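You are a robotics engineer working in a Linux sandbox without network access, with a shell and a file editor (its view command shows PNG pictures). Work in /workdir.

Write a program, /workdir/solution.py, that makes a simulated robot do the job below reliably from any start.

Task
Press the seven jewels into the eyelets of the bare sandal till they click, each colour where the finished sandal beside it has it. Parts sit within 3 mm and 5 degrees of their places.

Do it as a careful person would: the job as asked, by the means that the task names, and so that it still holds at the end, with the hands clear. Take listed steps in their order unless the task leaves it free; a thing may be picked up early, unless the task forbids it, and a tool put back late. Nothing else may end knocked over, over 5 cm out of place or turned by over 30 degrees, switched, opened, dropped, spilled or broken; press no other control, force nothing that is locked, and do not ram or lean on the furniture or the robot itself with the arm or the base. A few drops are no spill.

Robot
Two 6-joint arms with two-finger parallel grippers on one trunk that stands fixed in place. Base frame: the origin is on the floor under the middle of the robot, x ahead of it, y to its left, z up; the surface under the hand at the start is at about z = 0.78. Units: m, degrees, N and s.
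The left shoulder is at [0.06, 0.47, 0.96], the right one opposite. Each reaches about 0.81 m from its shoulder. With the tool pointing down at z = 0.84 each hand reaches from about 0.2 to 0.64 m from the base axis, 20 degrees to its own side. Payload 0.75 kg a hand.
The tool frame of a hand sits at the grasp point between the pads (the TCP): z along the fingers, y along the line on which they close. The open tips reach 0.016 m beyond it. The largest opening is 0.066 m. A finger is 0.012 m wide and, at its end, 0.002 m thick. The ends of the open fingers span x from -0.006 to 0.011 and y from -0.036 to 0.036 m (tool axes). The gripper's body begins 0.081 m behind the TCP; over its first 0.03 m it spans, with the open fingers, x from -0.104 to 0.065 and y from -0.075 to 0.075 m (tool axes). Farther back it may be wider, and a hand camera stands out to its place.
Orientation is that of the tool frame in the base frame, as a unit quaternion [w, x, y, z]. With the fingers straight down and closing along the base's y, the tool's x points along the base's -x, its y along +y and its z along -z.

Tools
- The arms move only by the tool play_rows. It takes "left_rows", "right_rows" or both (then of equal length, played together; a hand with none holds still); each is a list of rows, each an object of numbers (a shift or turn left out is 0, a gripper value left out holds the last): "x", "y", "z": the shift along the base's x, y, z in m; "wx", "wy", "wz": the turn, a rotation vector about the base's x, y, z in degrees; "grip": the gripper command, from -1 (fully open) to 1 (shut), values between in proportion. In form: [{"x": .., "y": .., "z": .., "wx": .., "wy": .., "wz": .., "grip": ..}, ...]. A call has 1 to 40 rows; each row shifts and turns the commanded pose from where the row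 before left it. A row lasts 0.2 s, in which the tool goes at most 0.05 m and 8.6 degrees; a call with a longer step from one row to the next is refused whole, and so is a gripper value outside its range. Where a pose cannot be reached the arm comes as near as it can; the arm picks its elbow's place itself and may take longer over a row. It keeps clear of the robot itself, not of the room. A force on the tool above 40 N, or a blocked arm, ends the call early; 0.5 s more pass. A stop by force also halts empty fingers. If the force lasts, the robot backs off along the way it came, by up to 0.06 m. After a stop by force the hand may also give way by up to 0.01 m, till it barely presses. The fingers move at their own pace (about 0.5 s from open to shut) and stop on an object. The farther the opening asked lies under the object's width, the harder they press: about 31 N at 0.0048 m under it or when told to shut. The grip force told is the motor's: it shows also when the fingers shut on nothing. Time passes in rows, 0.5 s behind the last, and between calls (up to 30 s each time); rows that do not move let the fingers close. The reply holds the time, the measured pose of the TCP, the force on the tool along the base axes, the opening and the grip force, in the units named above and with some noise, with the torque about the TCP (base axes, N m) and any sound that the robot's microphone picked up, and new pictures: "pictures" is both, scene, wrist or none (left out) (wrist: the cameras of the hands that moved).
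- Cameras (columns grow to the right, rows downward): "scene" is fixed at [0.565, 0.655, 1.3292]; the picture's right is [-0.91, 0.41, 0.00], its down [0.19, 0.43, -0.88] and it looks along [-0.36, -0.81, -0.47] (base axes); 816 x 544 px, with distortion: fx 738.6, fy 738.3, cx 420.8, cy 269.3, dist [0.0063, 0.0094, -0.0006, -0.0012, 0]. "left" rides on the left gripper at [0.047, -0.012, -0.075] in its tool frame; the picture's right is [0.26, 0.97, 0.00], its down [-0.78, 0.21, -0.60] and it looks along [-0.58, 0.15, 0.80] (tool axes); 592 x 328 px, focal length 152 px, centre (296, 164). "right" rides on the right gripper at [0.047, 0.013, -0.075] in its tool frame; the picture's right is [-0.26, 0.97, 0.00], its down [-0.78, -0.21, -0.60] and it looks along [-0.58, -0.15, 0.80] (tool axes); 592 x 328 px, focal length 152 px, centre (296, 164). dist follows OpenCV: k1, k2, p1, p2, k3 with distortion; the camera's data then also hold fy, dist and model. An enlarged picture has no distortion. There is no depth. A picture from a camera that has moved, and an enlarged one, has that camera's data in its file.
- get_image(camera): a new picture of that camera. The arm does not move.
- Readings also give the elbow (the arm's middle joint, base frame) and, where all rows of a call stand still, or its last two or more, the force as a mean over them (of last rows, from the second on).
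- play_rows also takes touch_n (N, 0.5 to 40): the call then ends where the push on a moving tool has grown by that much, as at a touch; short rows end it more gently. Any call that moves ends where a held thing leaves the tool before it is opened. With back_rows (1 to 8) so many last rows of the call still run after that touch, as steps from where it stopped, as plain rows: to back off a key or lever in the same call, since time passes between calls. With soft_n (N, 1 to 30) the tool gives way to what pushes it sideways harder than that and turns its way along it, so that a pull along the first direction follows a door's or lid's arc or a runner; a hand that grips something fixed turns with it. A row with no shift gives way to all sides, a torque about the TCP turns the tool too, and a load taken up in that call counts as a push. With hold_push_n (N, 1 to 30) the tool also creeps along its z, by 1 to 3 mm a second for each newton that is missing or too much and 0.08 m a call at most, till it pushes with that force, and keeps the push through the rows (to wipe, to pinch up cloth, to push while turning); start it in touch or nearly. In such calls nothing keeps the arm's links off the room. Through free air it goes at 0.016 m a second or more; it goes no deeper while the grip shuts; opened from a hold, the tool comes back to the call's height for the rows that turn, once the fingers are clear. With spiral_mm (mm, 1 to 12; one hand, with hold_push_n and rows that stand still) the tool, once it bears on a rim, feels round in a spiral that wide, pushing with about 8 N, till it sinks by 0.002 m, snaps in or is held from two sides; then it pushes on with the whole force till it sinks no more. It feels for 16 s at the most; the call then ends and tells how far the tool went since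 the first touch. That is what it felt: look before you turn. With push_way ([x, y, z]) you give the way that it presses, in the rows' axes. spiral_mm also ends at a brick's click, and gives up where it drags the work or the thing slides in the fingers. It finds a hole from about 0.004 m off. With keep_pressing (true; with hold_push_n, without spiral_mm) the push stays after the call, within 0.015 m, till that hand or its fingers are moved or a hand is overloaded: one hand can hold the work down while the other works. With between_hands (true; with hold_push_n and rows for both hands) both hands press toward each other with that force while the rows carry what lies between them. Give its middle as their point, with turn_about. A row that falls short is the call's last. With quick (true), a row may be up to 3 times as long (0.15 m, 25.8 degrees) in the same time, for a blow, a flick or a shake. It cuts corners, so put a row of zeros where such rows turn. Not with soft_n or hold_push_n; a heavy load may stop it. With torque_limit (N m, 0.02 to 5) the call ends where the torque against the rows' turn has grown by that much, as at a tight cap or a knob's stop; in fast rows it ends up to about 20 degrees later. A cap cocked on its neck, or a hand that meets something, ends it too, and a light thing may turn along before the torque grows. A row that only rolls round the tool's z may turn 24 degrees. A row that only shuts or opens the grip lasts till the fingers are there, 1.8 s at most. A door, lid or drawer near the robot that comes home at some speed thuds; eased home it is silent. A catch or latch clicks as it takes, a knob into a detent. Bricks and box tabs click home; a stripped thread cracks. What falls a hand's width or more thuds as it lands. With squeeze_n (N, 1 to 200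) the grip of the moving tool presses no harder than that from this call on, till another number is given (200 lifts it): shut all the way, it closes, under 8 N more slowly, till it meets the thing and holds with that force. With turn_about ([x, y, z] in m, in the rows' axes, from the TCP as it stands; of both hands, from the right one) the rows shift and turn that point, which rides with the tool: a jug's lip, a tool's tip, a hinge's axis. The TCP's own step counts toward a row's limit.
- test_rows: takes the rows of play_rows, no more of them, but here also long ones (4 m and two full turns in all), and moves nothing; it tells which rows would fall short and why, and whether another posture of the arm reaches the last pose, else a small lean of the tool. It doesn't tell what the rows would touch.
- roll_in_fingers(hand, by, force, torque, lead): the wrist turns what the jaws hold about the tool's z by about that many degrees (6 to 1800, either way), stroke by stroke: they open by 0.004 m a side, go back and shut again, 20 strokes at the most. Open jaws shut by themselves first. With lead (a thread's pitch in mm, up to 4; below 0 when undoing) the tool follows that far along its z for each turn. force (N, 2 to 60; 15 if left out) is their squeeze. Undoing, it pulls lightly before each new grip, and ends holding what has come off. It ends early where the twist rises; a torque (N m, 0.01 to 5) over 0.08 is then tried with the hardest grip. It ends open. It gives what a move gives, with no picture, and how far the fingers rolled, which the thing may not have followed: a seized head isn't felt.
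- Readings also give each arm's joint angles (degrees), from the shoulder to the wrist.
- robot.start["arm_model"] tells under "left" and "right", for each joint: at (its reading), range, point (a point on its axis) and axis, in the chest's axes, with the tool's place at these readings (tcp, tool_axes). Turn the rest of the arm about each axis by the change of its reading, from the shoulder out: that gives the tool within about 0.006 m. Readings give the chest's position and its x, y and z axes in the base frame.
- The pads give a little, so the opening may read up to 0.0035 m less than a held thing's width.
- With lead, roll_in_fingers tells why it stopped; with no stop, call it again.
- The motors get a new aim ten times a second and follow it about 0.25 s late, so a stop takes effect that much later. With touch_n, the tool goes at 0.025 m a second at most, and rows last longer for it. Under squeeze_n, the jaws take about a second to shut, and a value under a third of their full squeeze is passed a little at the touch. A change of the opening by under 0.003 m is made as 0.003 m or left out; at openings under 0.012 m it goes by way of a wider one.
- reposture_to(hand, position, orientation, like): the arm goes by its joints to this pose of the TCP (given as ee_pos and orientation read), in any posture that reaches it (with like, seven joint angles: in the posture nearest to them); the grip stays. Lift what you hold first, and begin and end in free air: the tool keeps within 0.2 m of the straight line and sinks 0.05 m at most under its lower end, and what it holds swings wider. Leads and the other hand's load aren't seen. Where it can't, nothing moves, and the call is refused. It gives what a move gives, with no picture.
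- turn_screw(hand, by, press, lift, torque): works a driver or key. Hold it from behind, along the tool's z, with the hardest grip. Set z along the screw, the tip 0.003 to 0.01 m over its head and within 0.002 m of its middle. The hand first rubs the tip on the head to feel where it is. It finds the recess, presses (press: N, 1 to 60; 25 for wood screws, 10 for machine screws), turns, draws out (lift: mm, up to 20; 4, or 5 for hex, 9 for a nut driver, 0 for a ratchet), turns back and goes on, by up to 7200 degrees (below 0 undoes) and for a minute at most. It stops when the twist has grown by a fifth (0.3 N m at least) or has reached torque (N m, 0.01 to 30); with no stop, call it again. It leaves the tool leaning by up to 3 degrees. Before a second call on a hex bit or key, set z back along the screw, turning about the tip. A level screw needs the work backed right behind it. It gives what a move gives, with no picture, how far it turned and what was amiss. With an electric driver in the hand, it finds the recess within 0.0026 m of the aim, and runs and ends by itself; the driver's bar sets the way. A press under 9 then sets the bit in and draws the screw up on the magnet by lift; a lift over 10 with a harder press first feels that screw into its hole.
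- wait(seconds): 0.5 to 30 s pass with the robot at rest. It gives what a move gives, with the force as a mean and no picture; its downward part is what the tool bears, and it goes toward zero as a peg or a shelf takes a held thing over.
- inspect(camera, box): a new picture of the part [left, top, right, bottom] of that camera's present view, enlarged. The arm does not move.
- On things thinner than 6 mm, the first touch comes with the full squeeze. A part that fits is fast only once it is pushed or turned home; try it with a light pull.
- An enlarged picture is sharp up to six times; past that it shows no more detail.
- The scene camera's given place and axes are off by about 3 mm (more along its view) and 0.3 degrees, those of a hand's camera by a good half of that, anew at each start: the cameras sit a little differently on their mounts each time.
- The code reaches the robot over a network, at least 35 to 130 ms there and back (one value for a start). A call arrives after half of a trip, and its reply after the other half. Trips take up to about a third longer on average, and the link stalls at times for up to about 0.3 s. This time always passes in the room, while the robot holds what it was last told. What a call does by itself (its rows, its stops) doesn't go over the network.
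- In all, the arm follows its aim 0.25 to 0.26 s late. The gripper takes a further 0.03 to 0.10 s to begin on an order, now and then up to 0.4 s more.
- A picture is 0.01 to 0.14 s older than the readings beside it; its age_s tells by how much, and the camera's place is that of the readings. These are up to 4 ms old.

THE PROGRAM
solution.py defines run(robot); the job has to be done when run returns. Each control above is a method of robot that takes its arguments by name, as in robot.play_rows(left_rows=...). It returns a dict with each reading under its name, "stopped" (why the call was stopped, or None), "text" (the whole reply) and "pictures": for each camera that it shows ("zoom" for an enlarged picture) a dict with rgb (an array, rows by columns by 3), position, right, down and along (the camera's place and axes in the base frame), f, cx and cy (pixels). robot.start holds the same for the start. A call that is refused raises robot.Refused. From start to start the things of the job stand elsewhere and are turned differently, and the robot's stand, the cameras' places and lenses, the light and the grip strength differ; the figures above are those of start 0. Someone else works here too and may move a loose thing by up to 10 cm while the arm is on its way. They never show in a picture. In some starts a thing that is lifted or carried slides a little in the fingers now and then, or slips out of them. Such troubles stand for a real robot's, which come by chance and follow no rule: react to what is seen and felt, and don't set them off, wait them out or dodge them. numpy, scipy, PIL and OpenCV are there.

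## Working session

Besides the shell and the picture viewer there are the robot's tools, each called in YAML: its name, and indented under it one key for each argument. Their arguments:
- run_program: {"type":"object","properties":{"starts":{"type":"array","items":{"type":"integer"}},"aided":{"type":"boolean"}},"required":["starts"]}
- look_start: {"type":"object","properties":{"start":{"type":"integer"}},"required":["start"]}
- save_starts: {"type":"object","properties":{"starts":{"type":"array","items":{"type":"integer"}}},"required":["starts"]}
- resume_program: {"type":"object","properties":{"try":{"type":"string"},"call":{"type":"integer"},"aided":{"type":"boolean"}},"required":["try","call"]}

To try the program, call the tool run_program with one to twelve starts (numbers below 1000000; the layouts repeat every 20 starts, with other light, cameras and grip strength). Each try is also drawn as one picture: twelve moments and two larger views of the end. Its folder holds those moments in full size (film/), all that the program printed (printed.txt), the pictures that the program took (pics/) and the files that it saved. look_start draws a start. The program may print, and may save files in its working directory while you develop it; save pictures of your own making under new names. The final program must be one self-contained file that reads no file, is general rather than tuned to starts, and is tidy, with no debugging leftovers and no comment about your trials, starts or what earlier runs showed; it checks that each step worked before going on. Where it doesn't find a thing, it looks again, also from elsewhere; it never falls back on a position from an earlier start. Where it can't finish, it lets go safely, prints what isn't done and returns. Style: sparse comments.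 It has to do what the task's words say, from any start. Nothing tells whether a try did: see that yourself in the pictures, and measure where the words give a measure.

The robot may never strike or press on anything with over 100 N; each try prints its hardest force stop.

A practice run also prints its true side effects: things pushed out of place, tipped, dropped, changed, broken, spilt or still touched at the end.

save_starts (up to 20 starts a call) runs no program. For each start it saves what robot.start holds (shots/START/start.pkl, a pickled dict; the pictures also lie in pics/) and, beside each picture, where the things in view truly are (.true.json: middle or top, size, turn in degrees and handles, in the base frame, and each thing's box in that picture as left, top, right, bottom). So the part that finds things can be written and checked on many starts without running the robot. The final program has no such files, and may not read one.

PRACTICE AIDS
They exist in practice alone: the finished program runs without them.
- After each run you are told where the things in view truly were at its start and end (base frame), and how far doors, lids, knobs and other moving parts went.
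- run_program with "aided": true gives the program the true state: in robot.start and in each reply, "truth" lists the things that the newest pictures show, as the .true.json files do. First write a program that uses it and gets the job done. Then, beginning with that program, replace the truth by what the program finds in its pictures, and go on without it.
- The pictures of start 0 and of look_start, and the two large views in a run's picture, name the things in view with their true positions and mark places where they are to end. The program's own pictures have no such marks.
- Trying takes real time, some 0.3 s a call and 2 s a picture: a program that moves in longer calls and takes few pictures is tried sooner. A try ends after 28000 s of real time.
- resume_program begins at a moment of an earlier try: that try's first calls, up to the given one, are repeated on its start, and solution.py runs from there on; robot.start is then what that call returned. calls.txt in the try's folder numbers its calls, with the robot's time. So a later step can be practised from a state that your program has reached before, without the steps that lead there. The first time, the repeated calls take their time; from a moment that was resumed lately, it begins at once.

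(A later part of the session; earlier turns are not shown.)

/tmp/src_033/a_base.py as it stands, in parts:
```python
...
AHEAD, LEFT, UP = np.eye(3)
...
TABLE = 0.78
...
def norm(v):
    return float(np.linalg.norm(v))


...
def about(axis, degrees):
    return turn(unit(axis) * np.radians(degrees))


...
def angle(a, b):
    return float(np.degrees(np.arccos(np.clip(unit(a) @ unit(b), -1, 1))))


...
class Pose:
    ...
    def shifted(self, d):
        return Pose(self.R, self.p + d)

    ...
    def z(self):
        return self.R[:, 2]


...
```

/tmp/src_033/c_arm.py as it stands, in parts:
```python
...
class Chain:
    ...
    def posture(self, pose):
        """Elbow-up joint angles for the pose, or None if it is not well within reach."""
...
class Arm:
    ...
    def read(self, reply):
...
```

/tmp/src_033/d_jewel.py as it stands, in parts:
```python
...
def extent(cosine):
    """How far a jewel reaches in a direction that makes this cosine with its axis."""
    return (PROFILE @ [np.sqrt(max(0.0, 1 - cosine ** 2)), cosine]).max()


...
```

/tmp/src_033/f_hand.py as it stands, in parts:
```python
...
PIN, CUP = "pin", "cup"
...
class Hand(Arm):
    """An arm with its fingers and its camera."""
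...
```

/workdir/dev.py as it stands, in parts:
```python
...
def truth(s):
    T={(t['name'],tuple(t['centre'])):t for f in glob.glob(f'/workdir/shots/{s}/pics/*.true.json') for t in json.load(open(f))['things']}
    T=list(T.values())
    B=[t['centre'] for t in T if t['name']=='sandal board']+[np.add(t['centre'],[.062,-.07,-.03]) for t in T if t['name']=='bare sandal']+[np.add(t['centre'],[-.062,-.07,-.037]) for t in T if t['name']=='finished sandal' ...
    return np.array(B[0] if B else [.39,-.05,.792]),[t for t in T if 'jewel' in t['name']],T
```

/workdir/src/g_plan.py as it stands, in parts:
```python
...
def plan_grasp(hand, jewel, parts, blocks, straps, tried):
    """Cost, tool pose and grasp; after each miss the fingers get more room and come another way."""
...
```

```bash
cd /workdir && cat mont.py; awk '$2>560 && $2<800 && $4=="inspect"{printf "%s:%s ", $1,$2}' runs/035_start410/calls.txt; echo; cat runs/035_start410/pics/003_zoom.json; cat runs/035_start410/printed.txt | head -30
```

```text
import sys
from PIL import Image, ImageDraw
def mont(out,files,cols=2,scale=1.0):
    ims=[Image.open(f).convert('RGB') for f in files]
    ims=[i.resize((int(i.width*scale),int(i.height*scale))) for i in ims]
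    w=max(i.width for i in ims);h=max(i.height for i in ims)
    W=Image.new('RGB',(w*cols,h*((len(ims)+cols-1)//cols)))
    for k,(i,f) in enumerate(zip(ims,files)):
        ImageDraw.Draw(i).text((3,3),f.split('/')[-1],fill=(255,0,255))
        W.paste(i,((k%cols)*w,(k//cols)*h))
    W.save(out)
if __name__=='__main__':
    mont('/workdir/v/m.png',sys.argv[3:],int(sys.argv[1]),float(sys.argv[2]))
375:560.5 377:562.3 379:564.8 381:567.0 386:574.5 402:609.4 405:615.1 406:615.4 410:621.9 412:624.0 414:626.5 416:628.6 418:630.5 423:639.6 426:645.4 427:645.7 431:652.2 433:654.3 435:656.7 437:658.7 440:662.0 445:668.7 448:678.8 451:683.5 454:687.3 456:690.1 458:692.1 460:694.2 462:696.8 464:699.2 470:711.2 472:714.8 473:715.1 475:717.6 477:719.8 479:721.6 481:723.9 491:741.3 494:745.8 498:754.4 499:754.7 503:765.5 504:765.7 509:777.5 512:781.7 515:785.7 519:795.1 520:795.5 
{"position": [0.2807, 0.322, 1.0627], "right": [-0.2581, 0.966, -0.0104], "down": [0.7755, 0.2137, 0.5942], "along": [0.5762, 0.1453, -0.8043], "f": 609.4, "cx": 292.0, "cy": 268.0, "age_s": 0.031}A step did not work: the fingers did not close on the jewel.
A step did not work: something is in the fingers' way.
A step did not work: the jewel is not where it was.
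A step did not work: the jewel is out of reach.
A step did not work: the jewel is out of reach.
A step did not work: the jewel is out of reach.
A step did not work: the jewel is out of reach.
A step did not work: the jewel is out of reach.
A step did not work: the jewel is out of reach.
A step did not work: no loose jewel lies there.
A step did not work: no more jewels are to be found.
A step did not work: the jewel is out of reach.
A step did not work: the jewel is out of reach.
A step did not work: the jewel is out of reach.
A step did not work: no more jewels are to be found.
Not done: no jewel of the right colour has clicked into these eyelets: toe right; no more jewels are to be found.
```

```bash
cd /workdir
P=runs/035_start410/pics; python3 mont.py 4 0.55 $(for n in 402 405 410 412 414 416 418 423 426 431 433 435 437 440 445 448; do echo $P/${n}_zoom.png; done)
```

```text
Traceback (most recent call last):
  File "/workdir/mont.py", line 13, in <module>
    mont('/workdir/v/m.png',sys.argv[3:],int(sys.argv[1]),float(sys.argv[2]))
    ~~~~^^^^^^^^^^^^^^^^^^^^^^^^^^^^^^^^^^^^^^^^^^^^^^^^^^^^^^^^^^^^^^^^^^^^^
  File "/workdir/mont.py", line 4, in mont
    ims=[Image.open(f).convert('RGB') for f in files]
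         ~~~~~~~~~~^^^
FileNotFoundError: [Errno 2] No such file or directory: 'runs/035_start410/pics/402_zoom.png'
```

View /workdir/v/m.png

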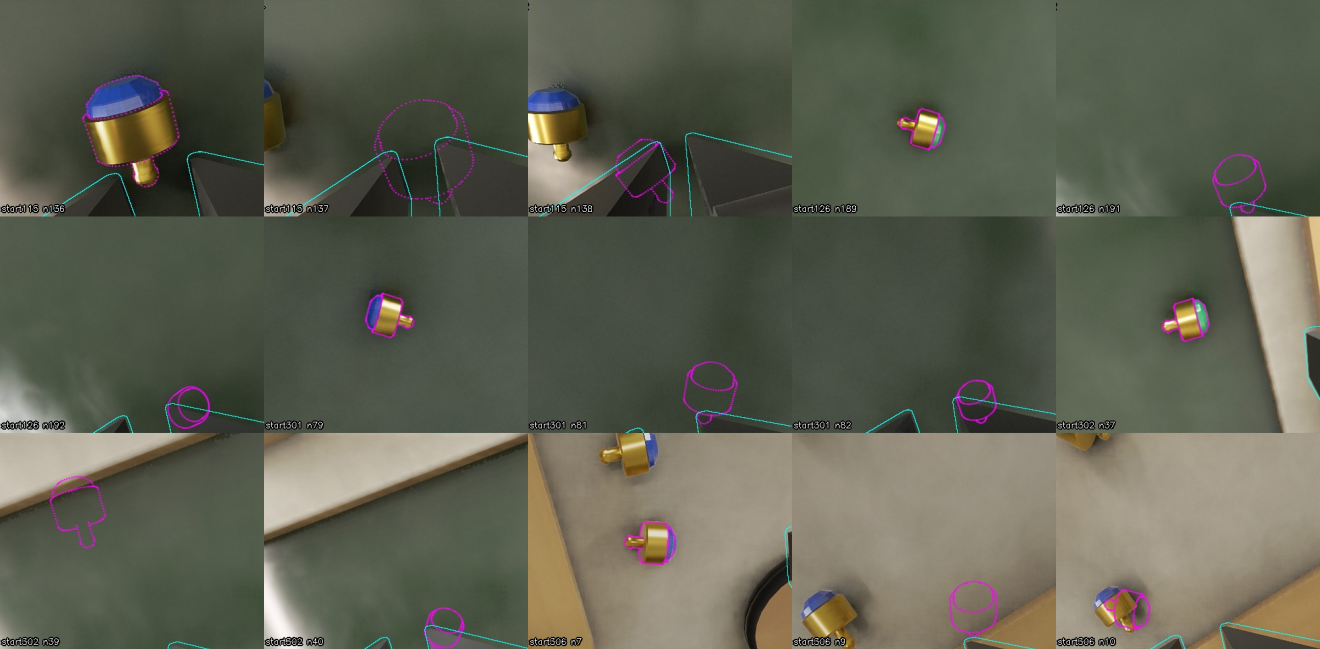

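```bash
cd /workdir && ls runs/035_start410/pics | grep png | tr '\n' ' ' | sed 's/_zoom.png//g' | cut -c1-2500; ls runs/035_start410/film
```

```text
000_left.png 000_right.png 000_scene.png 003 007 010 011 012 014 015 016 021 025 026 031 034 036 038 041 044 050 054 058 061 064 066 068 071 073 081 083 084 087 089 091 094 096 1001 1004 1008 1011 1014 1018 1019 1023 1026 1029 1032 1035 1038 1041 1044 1048 1049 1053 1057 1061 1062 1066 1069 1072 1075 1078 107 1081 1084 1087 1090 1093 1096 1099 1104 1107 1110 1114 1117 111 1120 1124 1127 112 1130 1133 1136 1139 117 119 122 124 131 136 140 143 145 147 150 157 159 160 162 164 166 169 171 181 185 186 190 192 194 197 199 201 204 210 213 216 220 222 224 226 228 235 237 238 240 242 244 247 256 260 261 265 267 269 271 275 276 278 280 282 289 293 294 298 300 302 304 306 312 329 332 333 338 340 342 344 347 349 354 358 361 364 366 368 370 372 379 381 382 384 386 388 390 392 394 396 406 409 410 414 417 419 421 423 425 430 447 450 451 456 458 460 462 464 469 472 473 477 479 482 484 487 492 495 498 501 503 506 508 510 512 518 520 521 523 525 527 529 540 543 547 548 552 553 559 562 565 569 570 574 577 579 581 583 585 587 589 591 596 613 616 617 621 623 625 627 630 635 639 642 645 647 649 651 653 659 661 662 664 666 668 679 682 685 688 691 694 697 700 705 706 710 713 716 719 722 725 728 731 736 737 741 744 747 750 753 756 759 762 767 768 772 775 778 781 784 787 790 793 797 798 803 806 809 812 815 818 821 824 828 829 833 836 840 843 846 849 852 855 859 860 864 867 870 873 876 880 883 886 889 892 895 898 901 902 904 905 909 912 915 918 922 925 928 931 934 937 940 943 947 950 953 958 961 964 968 971 974 977 980 983 987 988 992 995 998 
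00_0s.png
01_55s.png
02_109s.png
03_159s.png
04_257s.png
05_404s.png
06_622s.png
07_809s.png
08_998s.png
09_1169s.png
10_1438s.png
11_1754s.png
```

```bash
cd /workdir && P=runs/035_start410/pics; python3 mont.py 5 0.45 $(for n in 447 450 451 456 458 460 462 464 469 472 473 477 479 482 484 487 492 495 498 501; do echo $P/${n}_zoom.png; done)
```

```text
(no output)
```

View /workdir/v/m.png

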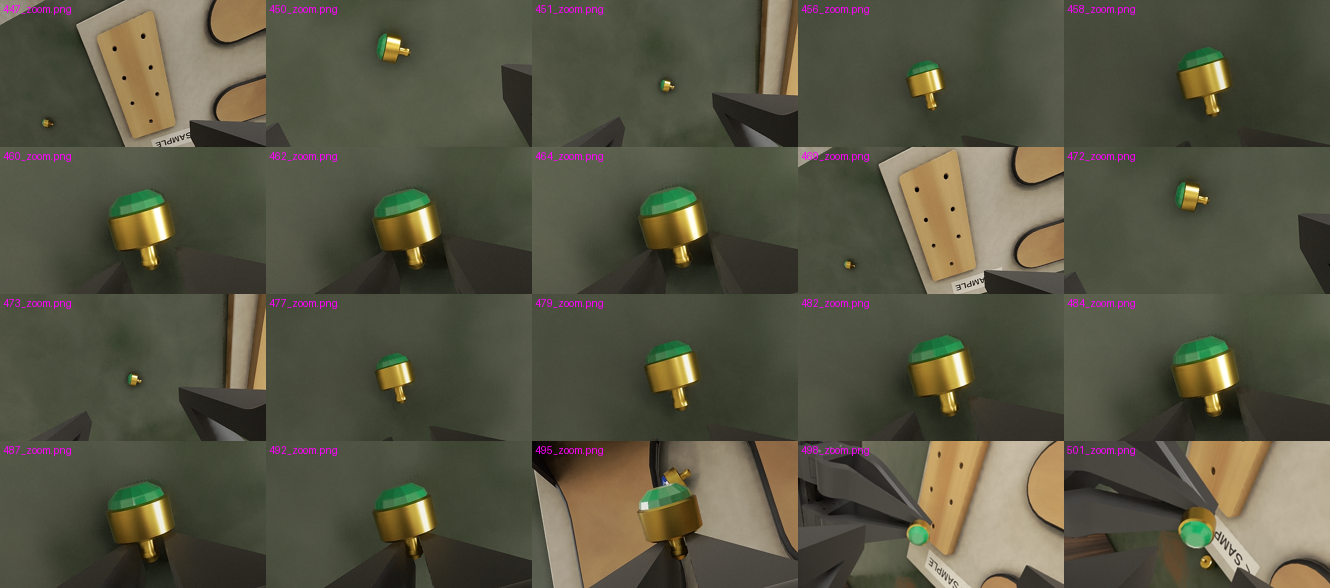

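```bash
cd /workdir && P=runs/035_start410/pics; python3 mont.py 5 0.45 $(for n in 543 547 548 552 553 559 562 565 569 570 574 577 579 581 583 679 682 685 688 691; do echo $P/${n}_zoom.png; done)
```

```text
(no output)
```

View /workdir/v/m.png

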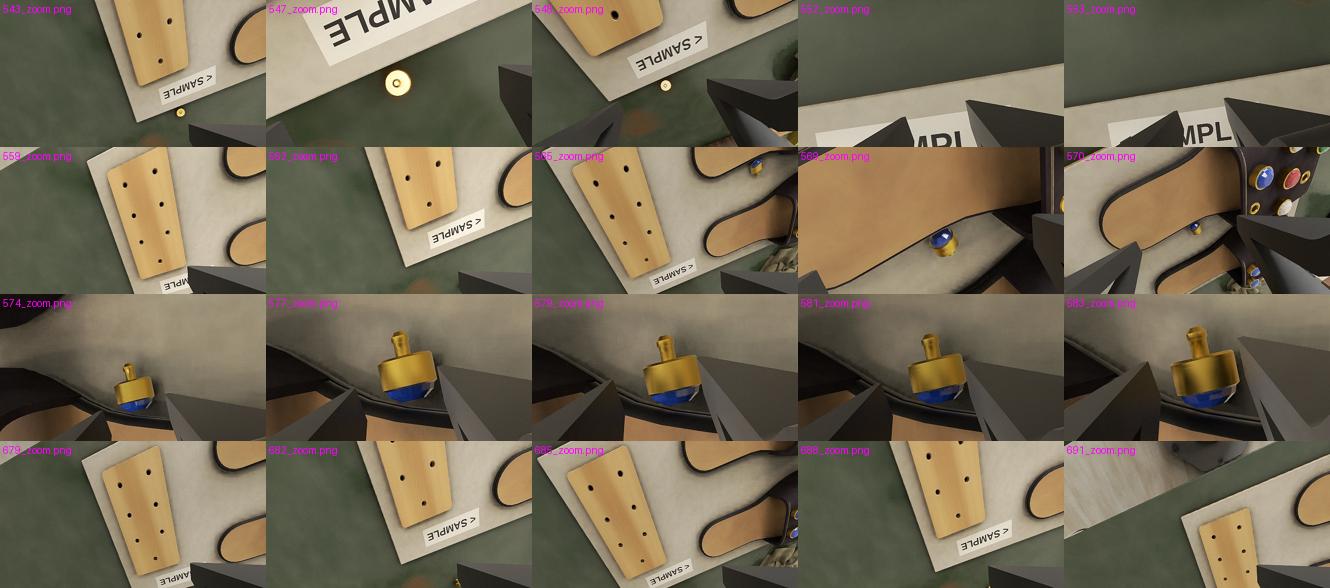

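```bash
cd /workdir && cat p2.py; cat rx.py; ls x; cat x/lib.py; P=runs/035_start410/pics; python3 mont.py 5 0.45 $(for n in 700 705 706 731 736 737 762 767 768 901 902 904 905 909 1018 ; do echo $P/${n}_zoom.png; done)
```

```text
exec(open('dev.py').read())
class Rb: pass
for s in range(20):
    r=Rb(); r.start=pickle.load(open(f'shots/{s}/start.pkl','rb')); L,R=Hand(r,'left',[]),Hand(r,'right',[])
    B,J,T=truth(s); board=Pose(p=B)
    straps=[Pose(np.eye(3),B+[-.062,.122,.058]),Pose(np.eye(3),B+[.062,.122,.058])]
    blocks=[b.placed(board) for b in(TABLE_TOP,BOARD,RACK)]+[b.placed(p) for p in straps for b in SANDAL]
    out=[]; t0=time.time()
    for t in J:
        j=Pose(about(UP,t['yaw'])@about(LEFT,t['tilt']),t['centre'])
        j=j.shifted(j.z*1.575e-3)
        bl=blocks_round(j,j.p+[-.03,0,.2],blocks)
        b=plan_grasp(R,j,(PIN,CUP),bl,straps,[])
        out.append('%d:'%t['tilt']+('none%s'%(t['centre'],) if len(b)==1 else '%s%d%s/%.0f t%.0f c%.0f'%(b[2].part[0],round(np.degrees(np.arctan2(b[2].local.z[0],-b[2].local.z[2]))),'~%.0f'%np.degrees(np.arcsin(b[2].local.z[1])) if abs(b[2].local.z[1])>.1 else '',b[2].opening*1e3,angle(b[1].z,-UP),b[0])))
        if len(b)>1:
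            ti=tightness(b[1],b[2],R.mount.p,bl,3.5)
            if ti>0: out[-1]+=' T%.0f'%ti
        if len(b)>1 and (b[2].part==CUP or angle(b[2].local.z,-UP)>126):
            R.held=b[2].local; l=plan_laying(R,B+[-.02,-.32,0],straps); out[-1]+='>%.0f'%angle((l[1]*R.held).z,UP)
    print(s,'|'.join(out),'%.1fs'%(time.time()-t0))
# rx.py START x/exp.py : build a resume experiment with the start's arm model embedded
import sys,pickle,base64,subprocess,numpy as np
st=pickle.load(open(f'/workdir/shots/{int(sys.argv[1])%20}/start.pkl','rb')) if len(sys.argv)<4 else pickle.load(open(sys.argv[3],'rb'))
for p in st['pictures'].values(): p['rgb']=None
for p in st['pictures'].values():
    for k in p: p[k]=np.asarray(p[k]).tolist() if p[k] is not None else None
open('/workdir/x/_st.py','w').write('ST=%r\n'%{k:v for k,v in st.items() if k!='text'}+'''
class Res:
    def __init__(s,robot):
        s._r=robot; s.start=dict(ST); s.now=robot.start
        for p in s.start['pictures'].values(): p['rgb']=np.zeros((328,592,3),np.uint8)
    def __getattr__(s,n): return getattr(s._r,n)
def hands(robot):
    r=Res(robot); snd=[]; H=[Hand(r,a,snd) for a in('left','right')]
    now=robot.wait(seconds=0.5)
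    for h in H: h.read(now)
    return H
''')
subprocess.run(['python3','/workdir/build.py','x/_st.py',sys.argv[2]])
_st.py
dbg.py
e10.py
e11.py
e12.py
e13.py
e14.py
e15.py
e16.py
e5.py
e6.py
e7.py
e8.py
e9.py
lib.py
short.py
import pickle,os
np.set_printoptions(precision=2,suppress=True,linewidth=200)
DOWN_=np.diag([-1.,1,-1])
LOG=[];_N=[0]
def save(): pickle.dump(LOG,open('log.pkl','wb'))
def note(view,items,text):
    im=np.ascontiguousarray(np.clip(view.raw,0,255).astype(np.uint8)).copy()
    for outline,pose in items:
        X,T,w=outline(pose.inv()(view.pose.p))
        for u in view.project(pose(X)): cv2.circle(im,(int((u[0]-.5)*16),int((u[1]-.5)*16)),9,(255,0,255),-1,cv2.LINE_AA,4)
    im[cv2.morphologyEx(view.hidden,cv2.MORPH_GRADIENT,np.ones((2,2)))>0]=(0,255,255)
    text='%d %s'%(_N[0],text)
    cv2.putText(im,text,(2,14),0,0.5,(0,0,0),3); cv2.putText(im,text,(2,14),0,0.5,(255,255,255),1)
    cv2.imwrite('n%03d.jpg'%_N[0],im[...,::-1],[1,90]); _N[0]+=1
def show(tag,h,r):
    extra={k:v for k,v in r.items() if not k.startswith(('left_','right_','chest','text','time','pictures','truth','stopped'))}
    print(tag,h.side,h.pose.p*1e3,'w',h.width,r[h.side+'_finger_force'],'F',h.force,r['stopped'],extra)
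class Spy:
    def __init__(s,robot): s._r=robot; s.n=0; s.t=0; s.last=robot.start
    def __getattr__(s,name):
        f=getattr(s._r,name)
        if name in('start','Refused'): return f
        def g(**k):
            r=f(**k); s.n+=1; s.t=r.get('time',s.t); s.last=r
            odd={a:b for a,b in r.items() if a=='heard' or 'reach' in a or (a=='stopped' and b)}
            if odd: print('   !!',s.n,name,odd)
            return r
        return g
```

View /workdir/v/m.png

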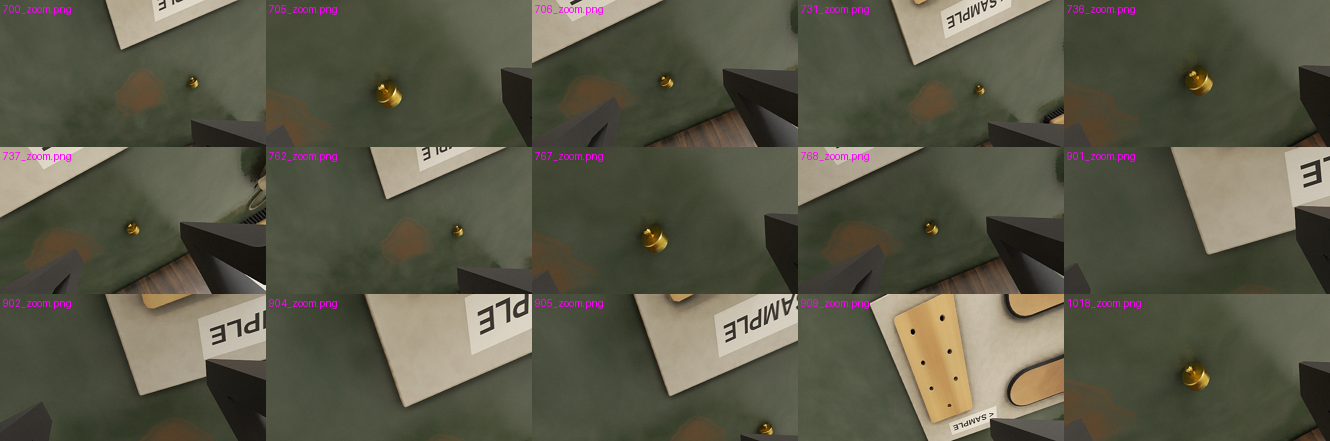

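```bash
cd /workdir && cat dev.py; cat > p3.py <<'E'
exec(open('dev.py').read())
class Rb: pass
r=Rb(); r.start=pickle.load(open('shots/10/start.pkl','rb')); L,R=Hand(r,'left',[]),Hand(r,'right',[])
B,J,T=truth(10); board=Pose(p=B)
straps=[Pose(np.eye(3),B+[-.062,.122,.058]),Pose(np.eye(3),B+[.062,.122,.058])]
for xy in eval(sys.argv[1]):
    print(xy,'dist %.3f'%norm(np.array(xy)-R.chain.shoulder[:2]))
    out=np.array(xy)-R.chain.shoulder[:2]; rad=np.degrees(np.arctan2(out[1],out[0]))
    for tilt in (50,90,122,144,180):
        o=[];t0=time.time()
        for yaw in (range(0,181,30) if tilt<180 else [0]):
            j=Pose(about(UP,yaw+rad)@about(LEFT,tilt),(*xy,0)); j=j.shifted(UP*(TABLE+extent(-j.z[2])))
            b=plan_grasp(R,j,(PIN,CUP),[],straps,[])
            o.append('none' if len(b)==1 else '%s%d%s t%.0f q%.0f c%.0f'%(b[2].part[0],round(np.degrees(np.arctan2(b[2].local.z[0],-b[2].local.z[2]))),'~%.0f'%np.degrees(np.arcsin(b[2].local.z[1])) if abs(b[2].local.z[1])>.1 else '',angle(b[1].z,-UP),np.degrees(R.chain.posture(b[1])[2]),b[0]))
        print('  %3d'%tilt,' | '.join(o),'%.1fs'%((time.time()-t0)/len(o)))
E
python3 p3.py "[(0.654,-0.075),(0.685,-0.06)]"
```

```text
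import glob,pickle,sys
for _f in sorted(glob.glob('/workdir/src/*.py')): exec(compile(open(_f).read(),_f,'exec'))
np.set_printoptions(precision=2,suppress=True,linewidth=200)
def qm(q): return Rotation.from_quat([q[1],q[2],q[3],q[0]]).as_matrix()
def mkview(p,pose=None): return View(p['rgb'],p['f'],(p['cx'],p['cy']),pose or pose_of_picture(p))
def draw(view,outline,pose,im=None,col=(255,0,255),k=1):
    im=np.clip(view.raw,0,255).astype(np.uint8).copy() if im is None else im
    X,T,w=outline(pose.inv()(view.pose.p))
    for u in view.project(pose(X)): cv2.circle(im,(int((u[0]*k-.5)*16),int((u[1]*k-.5)*16)),10,col,-1,cv2.LINE_AA,4)
    return im
def sheet(ims,cols,scale=1,out='/workdir/v/m.png'):
    h=max(i.shape[0] for i in ims);w=max(i.shape[1] for i in ims)
    W=np.zeros((h*((len(ims)+cols-1)//cols),w*cols,3),np.uint8)
    for k,i in enumerate(ims): W[k//cols*h:k//cols*h+i.shape[0],k%cols*w:k%cols*w+i.shape[1]]=np.clip(i if i.ndim==3 else i[...,None],0,255)
    if scale!=1: W=cv2.resize(W,None,fx=scale,fy=scale,interpolation=cv2.INTER_AREA)
    cv2.imwrite(out,W[...,::-1])
def label(im,s,y=12):
    im=np.ascontiguousarray(im); cv2.putText(im,s,(2,y),0,0.42,(0,0,0),3); cv2.putText(im,s,(2,y),0,0.42,(255,255,255),1); return im
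import json,time
def kview(k):
    v=View(cv2.imdecode(k['jpg'],1),k['f'],k['c'],Pose(k['R'],k['p'])); v.hidden=cv2.imdecode(k['hidden'],0); return v
def truth(s):
    T={(t['name'],tuple(t['centre'])):t for f in glob.glob(f'/workdir/shots/{s}/pics/*.true.json') for t in json.load(open(f))['things']}
    T=list(T.values())
    B=[t['centre'] for t in T if t['name']=='sandal board']+[np.add(t['centre'],[.062,-.07,-.03]) for t in T if t['name']=='bare sandal']+[np.add(t['centre'],[-.062,-.07,-.037]) for t in T if t['name']=='finished sandal']
    return np.array(B[0] if B else [.39,-.05,.792]),[t for t in T if 'jewel' in t['name']],T
(0.654, -0.075) dist 0.713
   50 c-90 t40 q44 c149 | c-90 t41 q43 c170 | none | none | none | c18 t38 q40 c276 | c12 t38 q41 c251 0.5s
   90 c-132 t42 q48 c146 | p116 t32 q41 c116 | p109 t35 q41 c118 | none | none | c48 t43 q44 c172 | c48 t42 q48 c141 0.4s
  122 none | p151 t35 q44 c287 | none | none | p88 t44 q45 c193 | c84 t39 q40 c166 | c78 t44 q51 c141 0.5s
  144 p172 t44 q55 c282 | p165 t45 q54 c309 | p130 t42 q42 c269 | p123 t41 q45 c181 | p109 t42 q41 c171 | p102 t45 q48 c155 | c102 t42 q48 c141 0.5s
  180 c138 t42 q48 c159 0.5s
(0.685, -0.06) dist 0.747
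   50 none | none | none | none | none | none | none 0.3s
   90 none | none | none | none | none | none | none 0.3s
  122 none | none | none | none | none | none | none 0.3s
  144 none | none | none | none | none | none | none 0.5s
  180 none 0.4s
```

```bash
cd /workdir && python3 - <<'E'
L=[l.split() for l in open('runs/035_start404/calls.txt')]
print(L[100:103]); print([l for l in L if len(l)>4][:5])
E
cat runs/035_start404/printed.txt | head
```

```text
[['101', '139.9', 's', 'inspect'], ['102', '140.3', 's', 'inspect'], ['103', '146.2', 's', 'play_rows']]
[]
A step did not work: the right arm was stopped (stopped in row 5 (right hand): the held thing left the tool; the commanded pose is now the measured one).
A step did not work: the right arm was stopped (stopped in row 27 (right hand): the force on the tool passed its limit at 40 N (the readings are from after the stop); the commanded pose is now the measured one).
All seven jewels have clicked in and match the sample.
```

View /workdir/runs/035_start404/film.png

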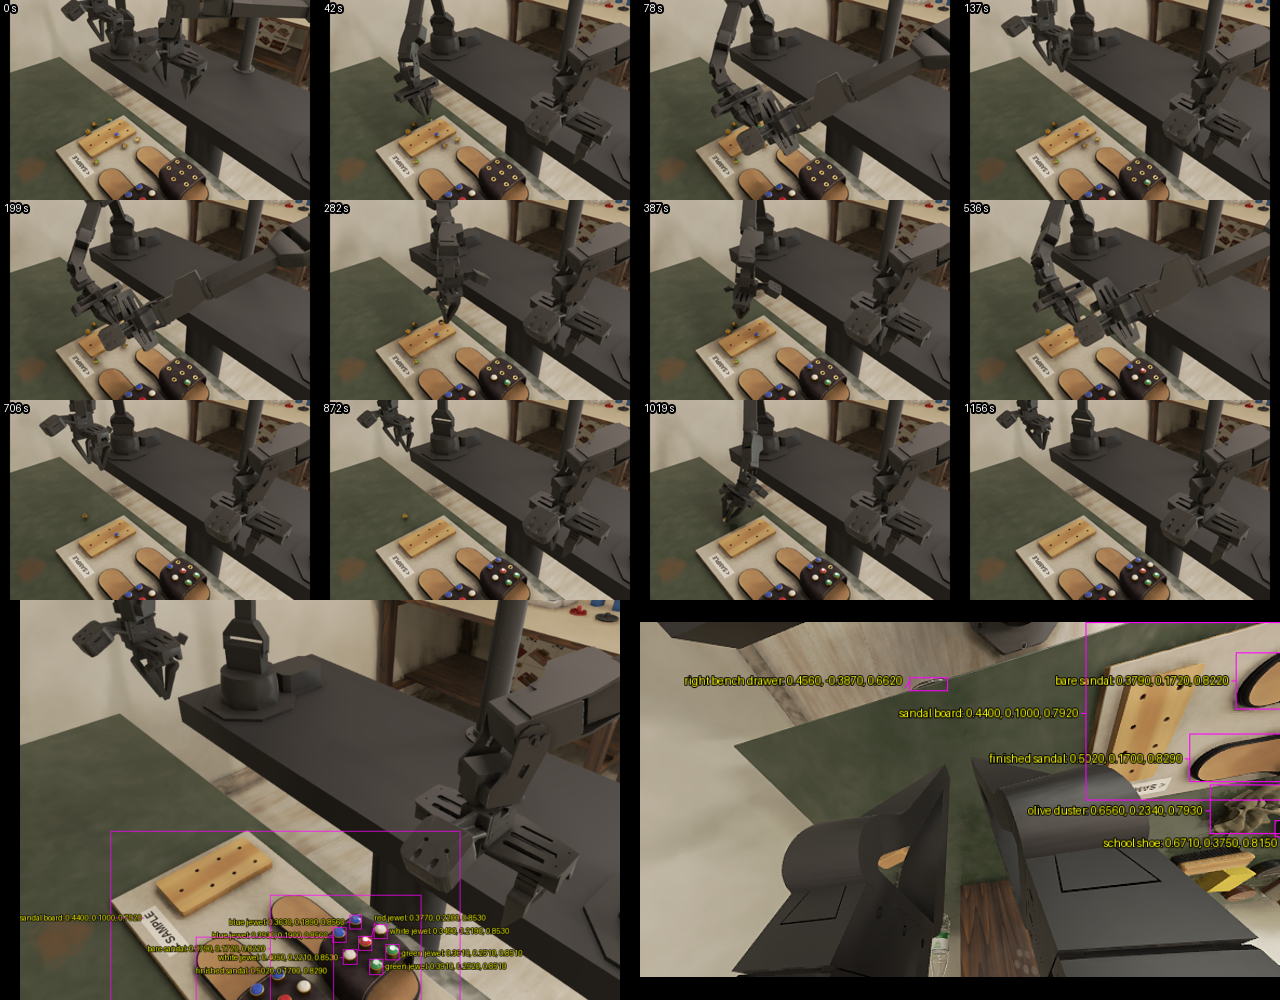

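```bash
cd /workdir && python3 - <<'E'
import glob,json,numpy as np,re
d='runs/035_start404'
C=[l.split() for l in open(d+'/calls.txt')]
T=[float(c[1]) for c in C]
I=[i for i,c in enumerate(C) if c[3]=='inspect']
F=sorted(glob.glob(d+'/pics/*_zoom.json'),key=lambda f:int(f.split('/')[-1].split('_')[0]))
print(len(I),len(F))
prev=-1
for i,f in zip(I,F):
    j=json.load(open(f)); n=f.split('/')[-1].split('_')[0]
    durs=[T[k]-T[k-1] for k in range(prev+1,i)]; prev=i
    if 230<T[i]<470 or any(5.3<x<9 for x in durs): print(n,C[i][0],T[i],np.round(j['position'],2),np.round(j['along'],1),int(j['f']),' '.join('%.1f'%x for x in durs))
E
```

```text
263 263
025 21 30.2 [ 0.29 -0.13  0.98] [ 0.6 -0.1 -0.8] 721 7.1 2.4
031 26 40.0 [ 0.37 -0.14  0.92] [-0.1 -0.4 -0.9] 561 6.2 1.1 2.0
121 101 139.9 [0.28 0.02 0.98] [ 0.6 -0.1 -0.8] 713 5.7 2.6
127 106 149.5 [ 0.35 -0.    0.91] [-0.4  0.3 -0.9] 504 5.9 1.2 2.1
148 124 179.7 [ 0.44 -0.02  0.99] [-0.2  0.3 -0.9] 734 1.9 8.6 3.2
192 164 235.4 [ 0.34 -0.1   1.11] [ 0.7 -0.  -0.8] 367 1.9 1.1 1.2 1.9 1.6 2.4 1.3 2.8
196 167 243.3 [ 0.32 -0.01  0.98] [ 0.6 -0.  -0.8] 721 5.4 2.4
197 168 243.7 [ 0.32 -0.01  0.98] [ 0.6 -0.  -0.8] 308 
201 172 252.5 [ 0.39 -0.03  0.92] [-0.3  0.5 -0.8] 567 5.8 1.2 1.8
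204 174 254.7 [ 0.4  -0.03  0.9 ] [-0.3  0.5 -0.8] 745 2.1
206 176 257.1 [ 0.4  -0.03  0.89] [-0.3  0.5 -0.8] 805 2.3
208 178 259.2 [ 0.4  -0.03  0.89] [-0.3  0.5 -0.8] 784 2.1
210 180 261.2 [ 0.4  -0.03  0.89] [-0.3  0.5 -0.8] 768 1.9
212 182 263.2 [ 0.4  -0.03  0.89] [-0.3  0.5 -0.8] 784 1.9
214 184 264.9 [ 0.4  -0.03  0.89] [-0.3  0.5 -0.8] 784 1.7
218 187 268.1 [ 0.4  -0.03  0.89] [-0.3  0.5 -0.8] 784 1.5 1.6
220 189 269.8 [ 0.4  -0.03  0.89] [-0.3  0.5 -0.8] 780 1.7
222 191 271.6 [ 0.4  -0.03  0.89] [-0.3  0.5 -0.8] 780 1.7
224 193 273.3 [ 0.4  -0.03  0.89] [-0.3  0.5 -0.8] 780 1.7
229 198 280.0 [ 0.4  -0.03  0.91] [-0.3  0.5 -0.8] 745 1.7 1.4 1.9 1.6
234 202 294.0 [ 0.44 -0.02  0.99] [-0.2  0.3 -0.9] 745 2.2 8.6 3.1
238 205 298.4 [0.37 0.15 1.04] [ 0.6 -0.5 -0.7] 567 1.4 3.0
241 208 302.3 [0.35 0.1  0.99] [ 0.8 -0.3 -0.5] 624 1.4 2.4
243 210 304.4 [0.38 0.1  0.99] [ 0.6 -0.5 -0.7] 819 2.1
245 212 306.7 [0.38 0.09 0.98] [ 0.6 -0.5 -0.7] 901 2.3
247 214 309.1 [0.38 0.08 0.98] [ 0.6 -0.4 -0.7] 859 2.3
254 220 321.3 [0.38 0.08 0.98] [ 0.6 -0.4 -0.7] 812 2.5 1.3 1.2 2.0 5.1
256 222 324.4 [0.35 0.18 1.01] [ 0.6  0.1 -0.8] 434 3.0
257 223 324.6 [0.35 0.18 1.01] [ 0.6  0.1 -0.8] 819 
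259 225 327.1 [0.35 0.18 0.97] [ 0.6  0.1 -0.8] 425 2.4
261 227 329.2 [0.35 0.18 0.96] [ 0.6  0.1 -0.8] 390 2.0
264 229 330.9 [0.35 0.18 0.96] [ 0.6  0.1 -0.8] 393 1.6
266 231 333.0 [0.35 0.18 0.95] [ 0.6  0.1 -0.8] 356 2.0
275 240 345.5 [0.36 0.21 1.02] [ 0.6  0.1 -0.8] 390 1.9 1.7 1.2 1.1 2.0 1.2 1.5 1.8
276 241 345.6 [0.36 0.21 1.02] [ 0.6  0.1 -0.8] 406 
280 244 349.0 [0.35 0.18 1.  ] [ 0.6  0.1 -0.8] 416 1.6 1.7
282 246 350.9 [0.35 0.18 0.97] [ 0.6  0.1 -0.8] 434 1.9
284 248 352.9 [0.35 0.18 0.96] [ 0.6  0.1 -0.8] 406 1.9
286 250 354.6 [0.35 0.18 0.96] [ 0.6  0.1 -0.8] 413 1.6
288 252 356.3 [0.35 0.18 0.96] [ 0.6  0.1 -0.8] 415 1.6
290 254 358.2 [0.35 0.18 0.96] [ 0.6  0.1 -0.8] 378 1.8
299 262 371.5 [ 0.35 -0.1   1.11] [ 0.7 -0.  -0.8] 362 1.9 1.7 1.2 1.9 2.4 1.4 2.7
302 265 378.6 [ 0.34 -0.14  0.98] [ 0.6 -0.1 -0.8] 734 4.9 2.2
303 266 379.0 [ 0.34 -0.14  0.98] [ 0.6 -0.1 -0.8] 328 
308 270 387.4 [ 0.4  -0.17  0.91] [-0.2  0.4 -0.9] 567 5.2 1.2 2.0
310 272 389.6 [ 0.41 -0.17  0.89] [-0.2  0.4 -0.9] 724 2.1
312 274 391.7 [ 0.41 -0.17  0.89] [-0.2  0.4 -0.9] 805 2.1
314 276 393.9 [ 0.41 -0.17  0.88] [-0.2  0.4 -0.9] 777 2.2
316 278 395.8 [ 0.41 -0.18  0.88] [-0.2  0.4 -0.9] 780 1.9
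318 280 397.6 [ 0.41 -0.18  0.88] [-0.2  0.4 -0.9] 768 1.8
321 283 400.9 [ 0.42 -0.18  0.88] [-0.2  0.4 -0.9] 780 1.6 1.6
326 288 407.6 [ 0.41 -0.18  0.9 ] [-0.2  0.4 -0.9] 745 1.8 1.4 1.9 1.6
331 292 421.3 [ 0.44 -0.02  0.99] [-0.2  0.2 -0.9] 733 2.2 8.7 2.7
334 295 426.1 [0.36 0.16 1.01] [ 0.6 -0.6 -0.6] 567 1.4 3.4
337 298 430.0 [0.35 0.11 0.96] [ 0.8 -0.4 -0.4] 622 1.5 2.3
340 300 433.0 [0.38 0.1  0.97] [ 0.6 -0.5 -0.6] 842 3.0
342 302 434.8 [0.38 0.1  0.98] [ 0.6 -0.5 -0.6] 819 1.8
344 304 436.7 [0.38 0.1  0.98] [ 0.6 -0.5 -0.6] 832 1.9
346 306 439.2 [0.38 0.09 0.97] [ 0.6 -0.5 -0.6] 892 2.5
348 308 441.5 [0.38 0.08 0.96] [ 0.6 -0.5 -0.6] 859 2.3
350 310 443.4 [0.38 0.09 0.96] [ 0.6 -0.5 -0.6] 859 1.9
357 316 455.8 [0.38 0.09 0.97] [ 0.6 -0.5 -0.6] 819 2.7 1.4 1.1 2.0 5.2
359 318 459.3 [0.34 0.21 1.01] [ 0.6  0.1 -0.8] 450 3.5
360 319 459.5 [0.34 0.21 1.01] [ 0.6  0.1 -0.8] 819 
362 321 462.1 [0.33 0.21 0.97] [ 0.6  0.1 -0.8] 437 2.6
364 323 464.4 [0.33 0.21 0.95] [ 0.6  0.1 -0.8] 404 2.3
366 325 466.2 [0.33 0.21 0.95] [ 0.6  0.1 -0.8] 402 1.7
368 327 467.9 [0.33 0.21 0.95] [ 0.6  0.1 -0.8] 406 1.6
370 329 469.7 [0.33 0.21 0.95] [ 0.6  0.1 -0.8] 409 1.7
439 395 562.6 [0.38 0.08 0.98] [ 0.6 -0.4 -0.7] 812 2.5 1.4 1.1 2.0 5.6
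472 426 608.1 [ 0.51 -0.22  0.86] [-0.5  0.8 -0.2] 622 6.2 1.1 1.8
502 455 656.5 [ 0.35 -0.1   1.11] [ 0.6 -0.  -0.8] 378 2.1 7.0 1.9 2.2 2.0 1.5 1.6 2.0 1.1 1.2 1.1 2.2 1.2 2.0 3.9
511 463 672.3 [ 0.43 -0.23  0.92] [-0.2 -0.3 -0.9] 556 5.4 1.2 1.9
529 481 699.8 [ 0.34 -0.1   1.12] [ 0.6 -0.  -0.8] 383 1.5 1.4 1.9 2.5 2.0 1.4 1.7 5.6
533 484 708.8 [ 0.33 -0.03  0.98] [ 0.6 -0.1 -0.8] 721 6.6 2.3
568 518 765.0 [ 0.35 -0.1   1.11] [ 0.6 -0.  -0.8] 378 2.0 6.4 2.4 1.9 2.0 1.7 1.8 1.8 1.1 1.0 1.2 2.1 1.2 2.4 4.8
598 547 808.6 [ 0.44 -0.02  0.99] [-0.2  0.3 -1. ] 733 2.2 7.5
654 601 883.8 [ 0.34 -0.2   0.98] [ 0.6 -0.1 -0.8] 721 6.1 2.4
688 634 944.0 [ 0.35 -0.1   1.11] [ 0.6 -0.  -0.8] 375 2.2 8.6 0.8 2.3 2.0 2.0 1.7 1.8 2.0 1.1 1.2 1.1 2.2 1.2 2.2 4.5
699 644 967.8 [ 0.33 -0.11  1.13] [ 0.7 -0.  -0.7] 399 6.2 1.8 0.9 1.6 6.6
702 647 975.9 [ 0.35 -0.22  0.98] [ 0.6 -0.1 -0.8] 745 5.5 2.6
742 686 1043.7 [ 0.34 -0.1   1.11] [ 0.6 -0.1 -0.8] 381 2.3 7.4 1.9 2.2 1.7 1.8 1.8 1.7 2.0 1.2 1.1 1.2 2.2 1.1 2.0 8.6
750 694 1059.9 [ 0.42 -0.2   0.91] [-0.4  0.2 -0.9] 553 6.1 1.4 1.9
779 722 1101.5 [ 0.45 -0.02  0.99] [-0.2  0.3 -0.9] 745 2.1 8.6 5.2
```

```bash
cd /workdir && cat > cp.py <<'E'
# cp.py RUN_startS t0 t1 : camera poses of a final-build run with the durations of the calls between them
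import glob,json,numpy as np,sys
d='runs/'+sys.argv[1]
C=[l.split() for l in open(d+'/calls.txt')]
T=[float(c[1]) for c in C]
I=[i for i,c in enumerate(C) if c[3]=='inspect']
F=sorted(glob.glob(d+'/pics/*_zoom.json'),key=lambda f:int(f.split('/')[-1].split('_')[0]))
prev=-1
for i,f in zip(I,F):
    j=json.load(open(f)); n=f.split('/')[-1].split('_')[0]
    durs=[T[k]-T[k-1] for k in range(prev+1,i)]; prev=i
    if float(sys.argv[2])<T[i]<float(sys.argv[3]): print(n,C[i][0],T[i],np.round(j['position'],2),np.round(j['along'],1),int(j['f']),' '.join('%.1f'%x for x in durs))
E
python3 cp.py 035_start404 880 1050; P=runs/035_start404/pics; python3 mont.py 4 0.5 $(ls $P/*_zoom.png | awk -F'[/_]' '$5>=654 && $5<=712' | head -20)
```

```text
654 601 883.8 [ 0.34 -0.2   0.98] [ 0.6 -0.1 -0.8] 721 6.1 2.4
655 602 884.3 [ 0.34 -0.2   0.98] [ 0.6 -0.1 -0.8] 316 
659 606 892.8 [ 0.41 -0.26  0.91] [-0.   0.6 -0.8] 632 5.2 1.2 2.0
661 608 895.0 [ 0.42 -0.26  0.89] [-0.1  0.6 -0.8] 832 2.2
663 610 897.4 [ 0.42 -0.26  0.88] [-0.1  0.6 -0.8] 901 2.3
665 612 899.6 [ 0.42 -0.26  0.88] [-0.1  0.6 -0.8] 859 2.1
670 617 907.0 [ 0.42 -0.26  0.9 ] [-0.1  0.6 -0.8] 819 2.4 1.4 2.0 1.5
688 634 944.0 [ 0.35 -0.1   1.11] [ 0.6 -0.  -0.8] 375 2.2 8.6 0.8 2.3 2.0 2.0 1.7 1.8 2.0 1.1 1.2 1.1 2.2 1.2 2.2 4.5
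691 637 950.2 [ 0.35 -0.23  0.98] [ 0.6 -0.1 -0.8] 734 3.6 2.6
692 638 950.6 [ 0.35 -0.23  0.98] [ 0.6 -0.1 -0.8] 317 
699 644 967.8 [ 0.33 -0.11  1.13] [ 0.7 -0.  -0.7] 399 6.2 1.8 0.9 1.6 6.6
702 647 975.9 [ 0.35 -0.22  0.98] [ 0.6 -0.1 -0.8] 745 5.5 2.6
703 648 976.3 [ 0.35 -0.22  0.98] [ 0.6 -0.1 -0.8] 318 
707 652 984.0 [ 0.38 -0.13  0.86] [ 0.4 -0.9 -0.2] 624 4.6 1.1 2.0
709 654 986.4 [ 0.38 -0.14  0.83] [ 0.4 -0.9 -0.2] 827 2.4
711 656 988.2 [ 0.38 -0.15  0.84] [ 0.3 -0.9 -0.3] 812 1.7
713 658 989.9 [ 0.38 -0.15  0.84] [ 0.3 -0.9 -0.3] 827 1.7
715 660 992.3 [ 0.38 -0.15  0.83] [ 0.4 -0.9 -0.2] 892 2.3
717 662 994.7 [ 0.39 -0.15  0.82] [ 0.4 -0.9 -0.3] 861 2.3
719 664 996.5 [ 0.39 -0.15  0.82] [ 0.4 -0.9 -0.3] 861 1.7
724 669 1003.5 [ 0.39 -0.16  0.85] [ 0.3 -0.9 -0.3] 812 2.1 1.3 2.0 1.6
742 686 1043.7 [ 0.34 -0.1   1.11] [ 0.6 -0.1 -0.8] 381 2.3 7.4 1.9 2.2 1.7 1.8 1.8 1.7 2.0 1.2 1.1 1.2 2.2 1.1 2.0 8.6
```

View /workdir/v/m.png

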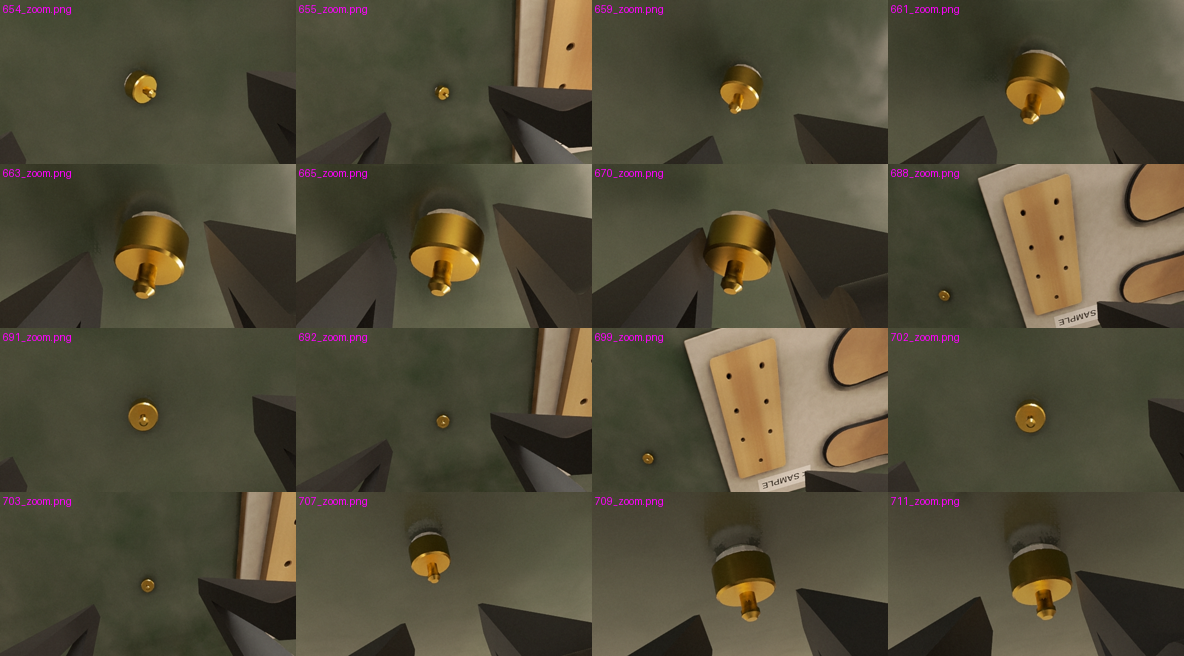

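```bash
cd /workdir && cat > solution.py <<'E'
def run(robot):
    s=robot.start
    for k,v in s.items():
        if k not in('pictures','arm_model','text') and not k.startswith('left'): print(k,v)
    r=robot.get_image(camera='scene'); r=robot.get_image(camera='right'); r=robot.get_image(camera='left')
E
sed -n 636,642p runs/035_start404/calls.txt
```

```text
636 950.2 s play_rows
637 950.2 s inspect
638 950.6 s inspect
639 956.8 s play_rows
640 958.6 s play_rows
641 959.5 s play_rows
642 961.1 s play_rows
```

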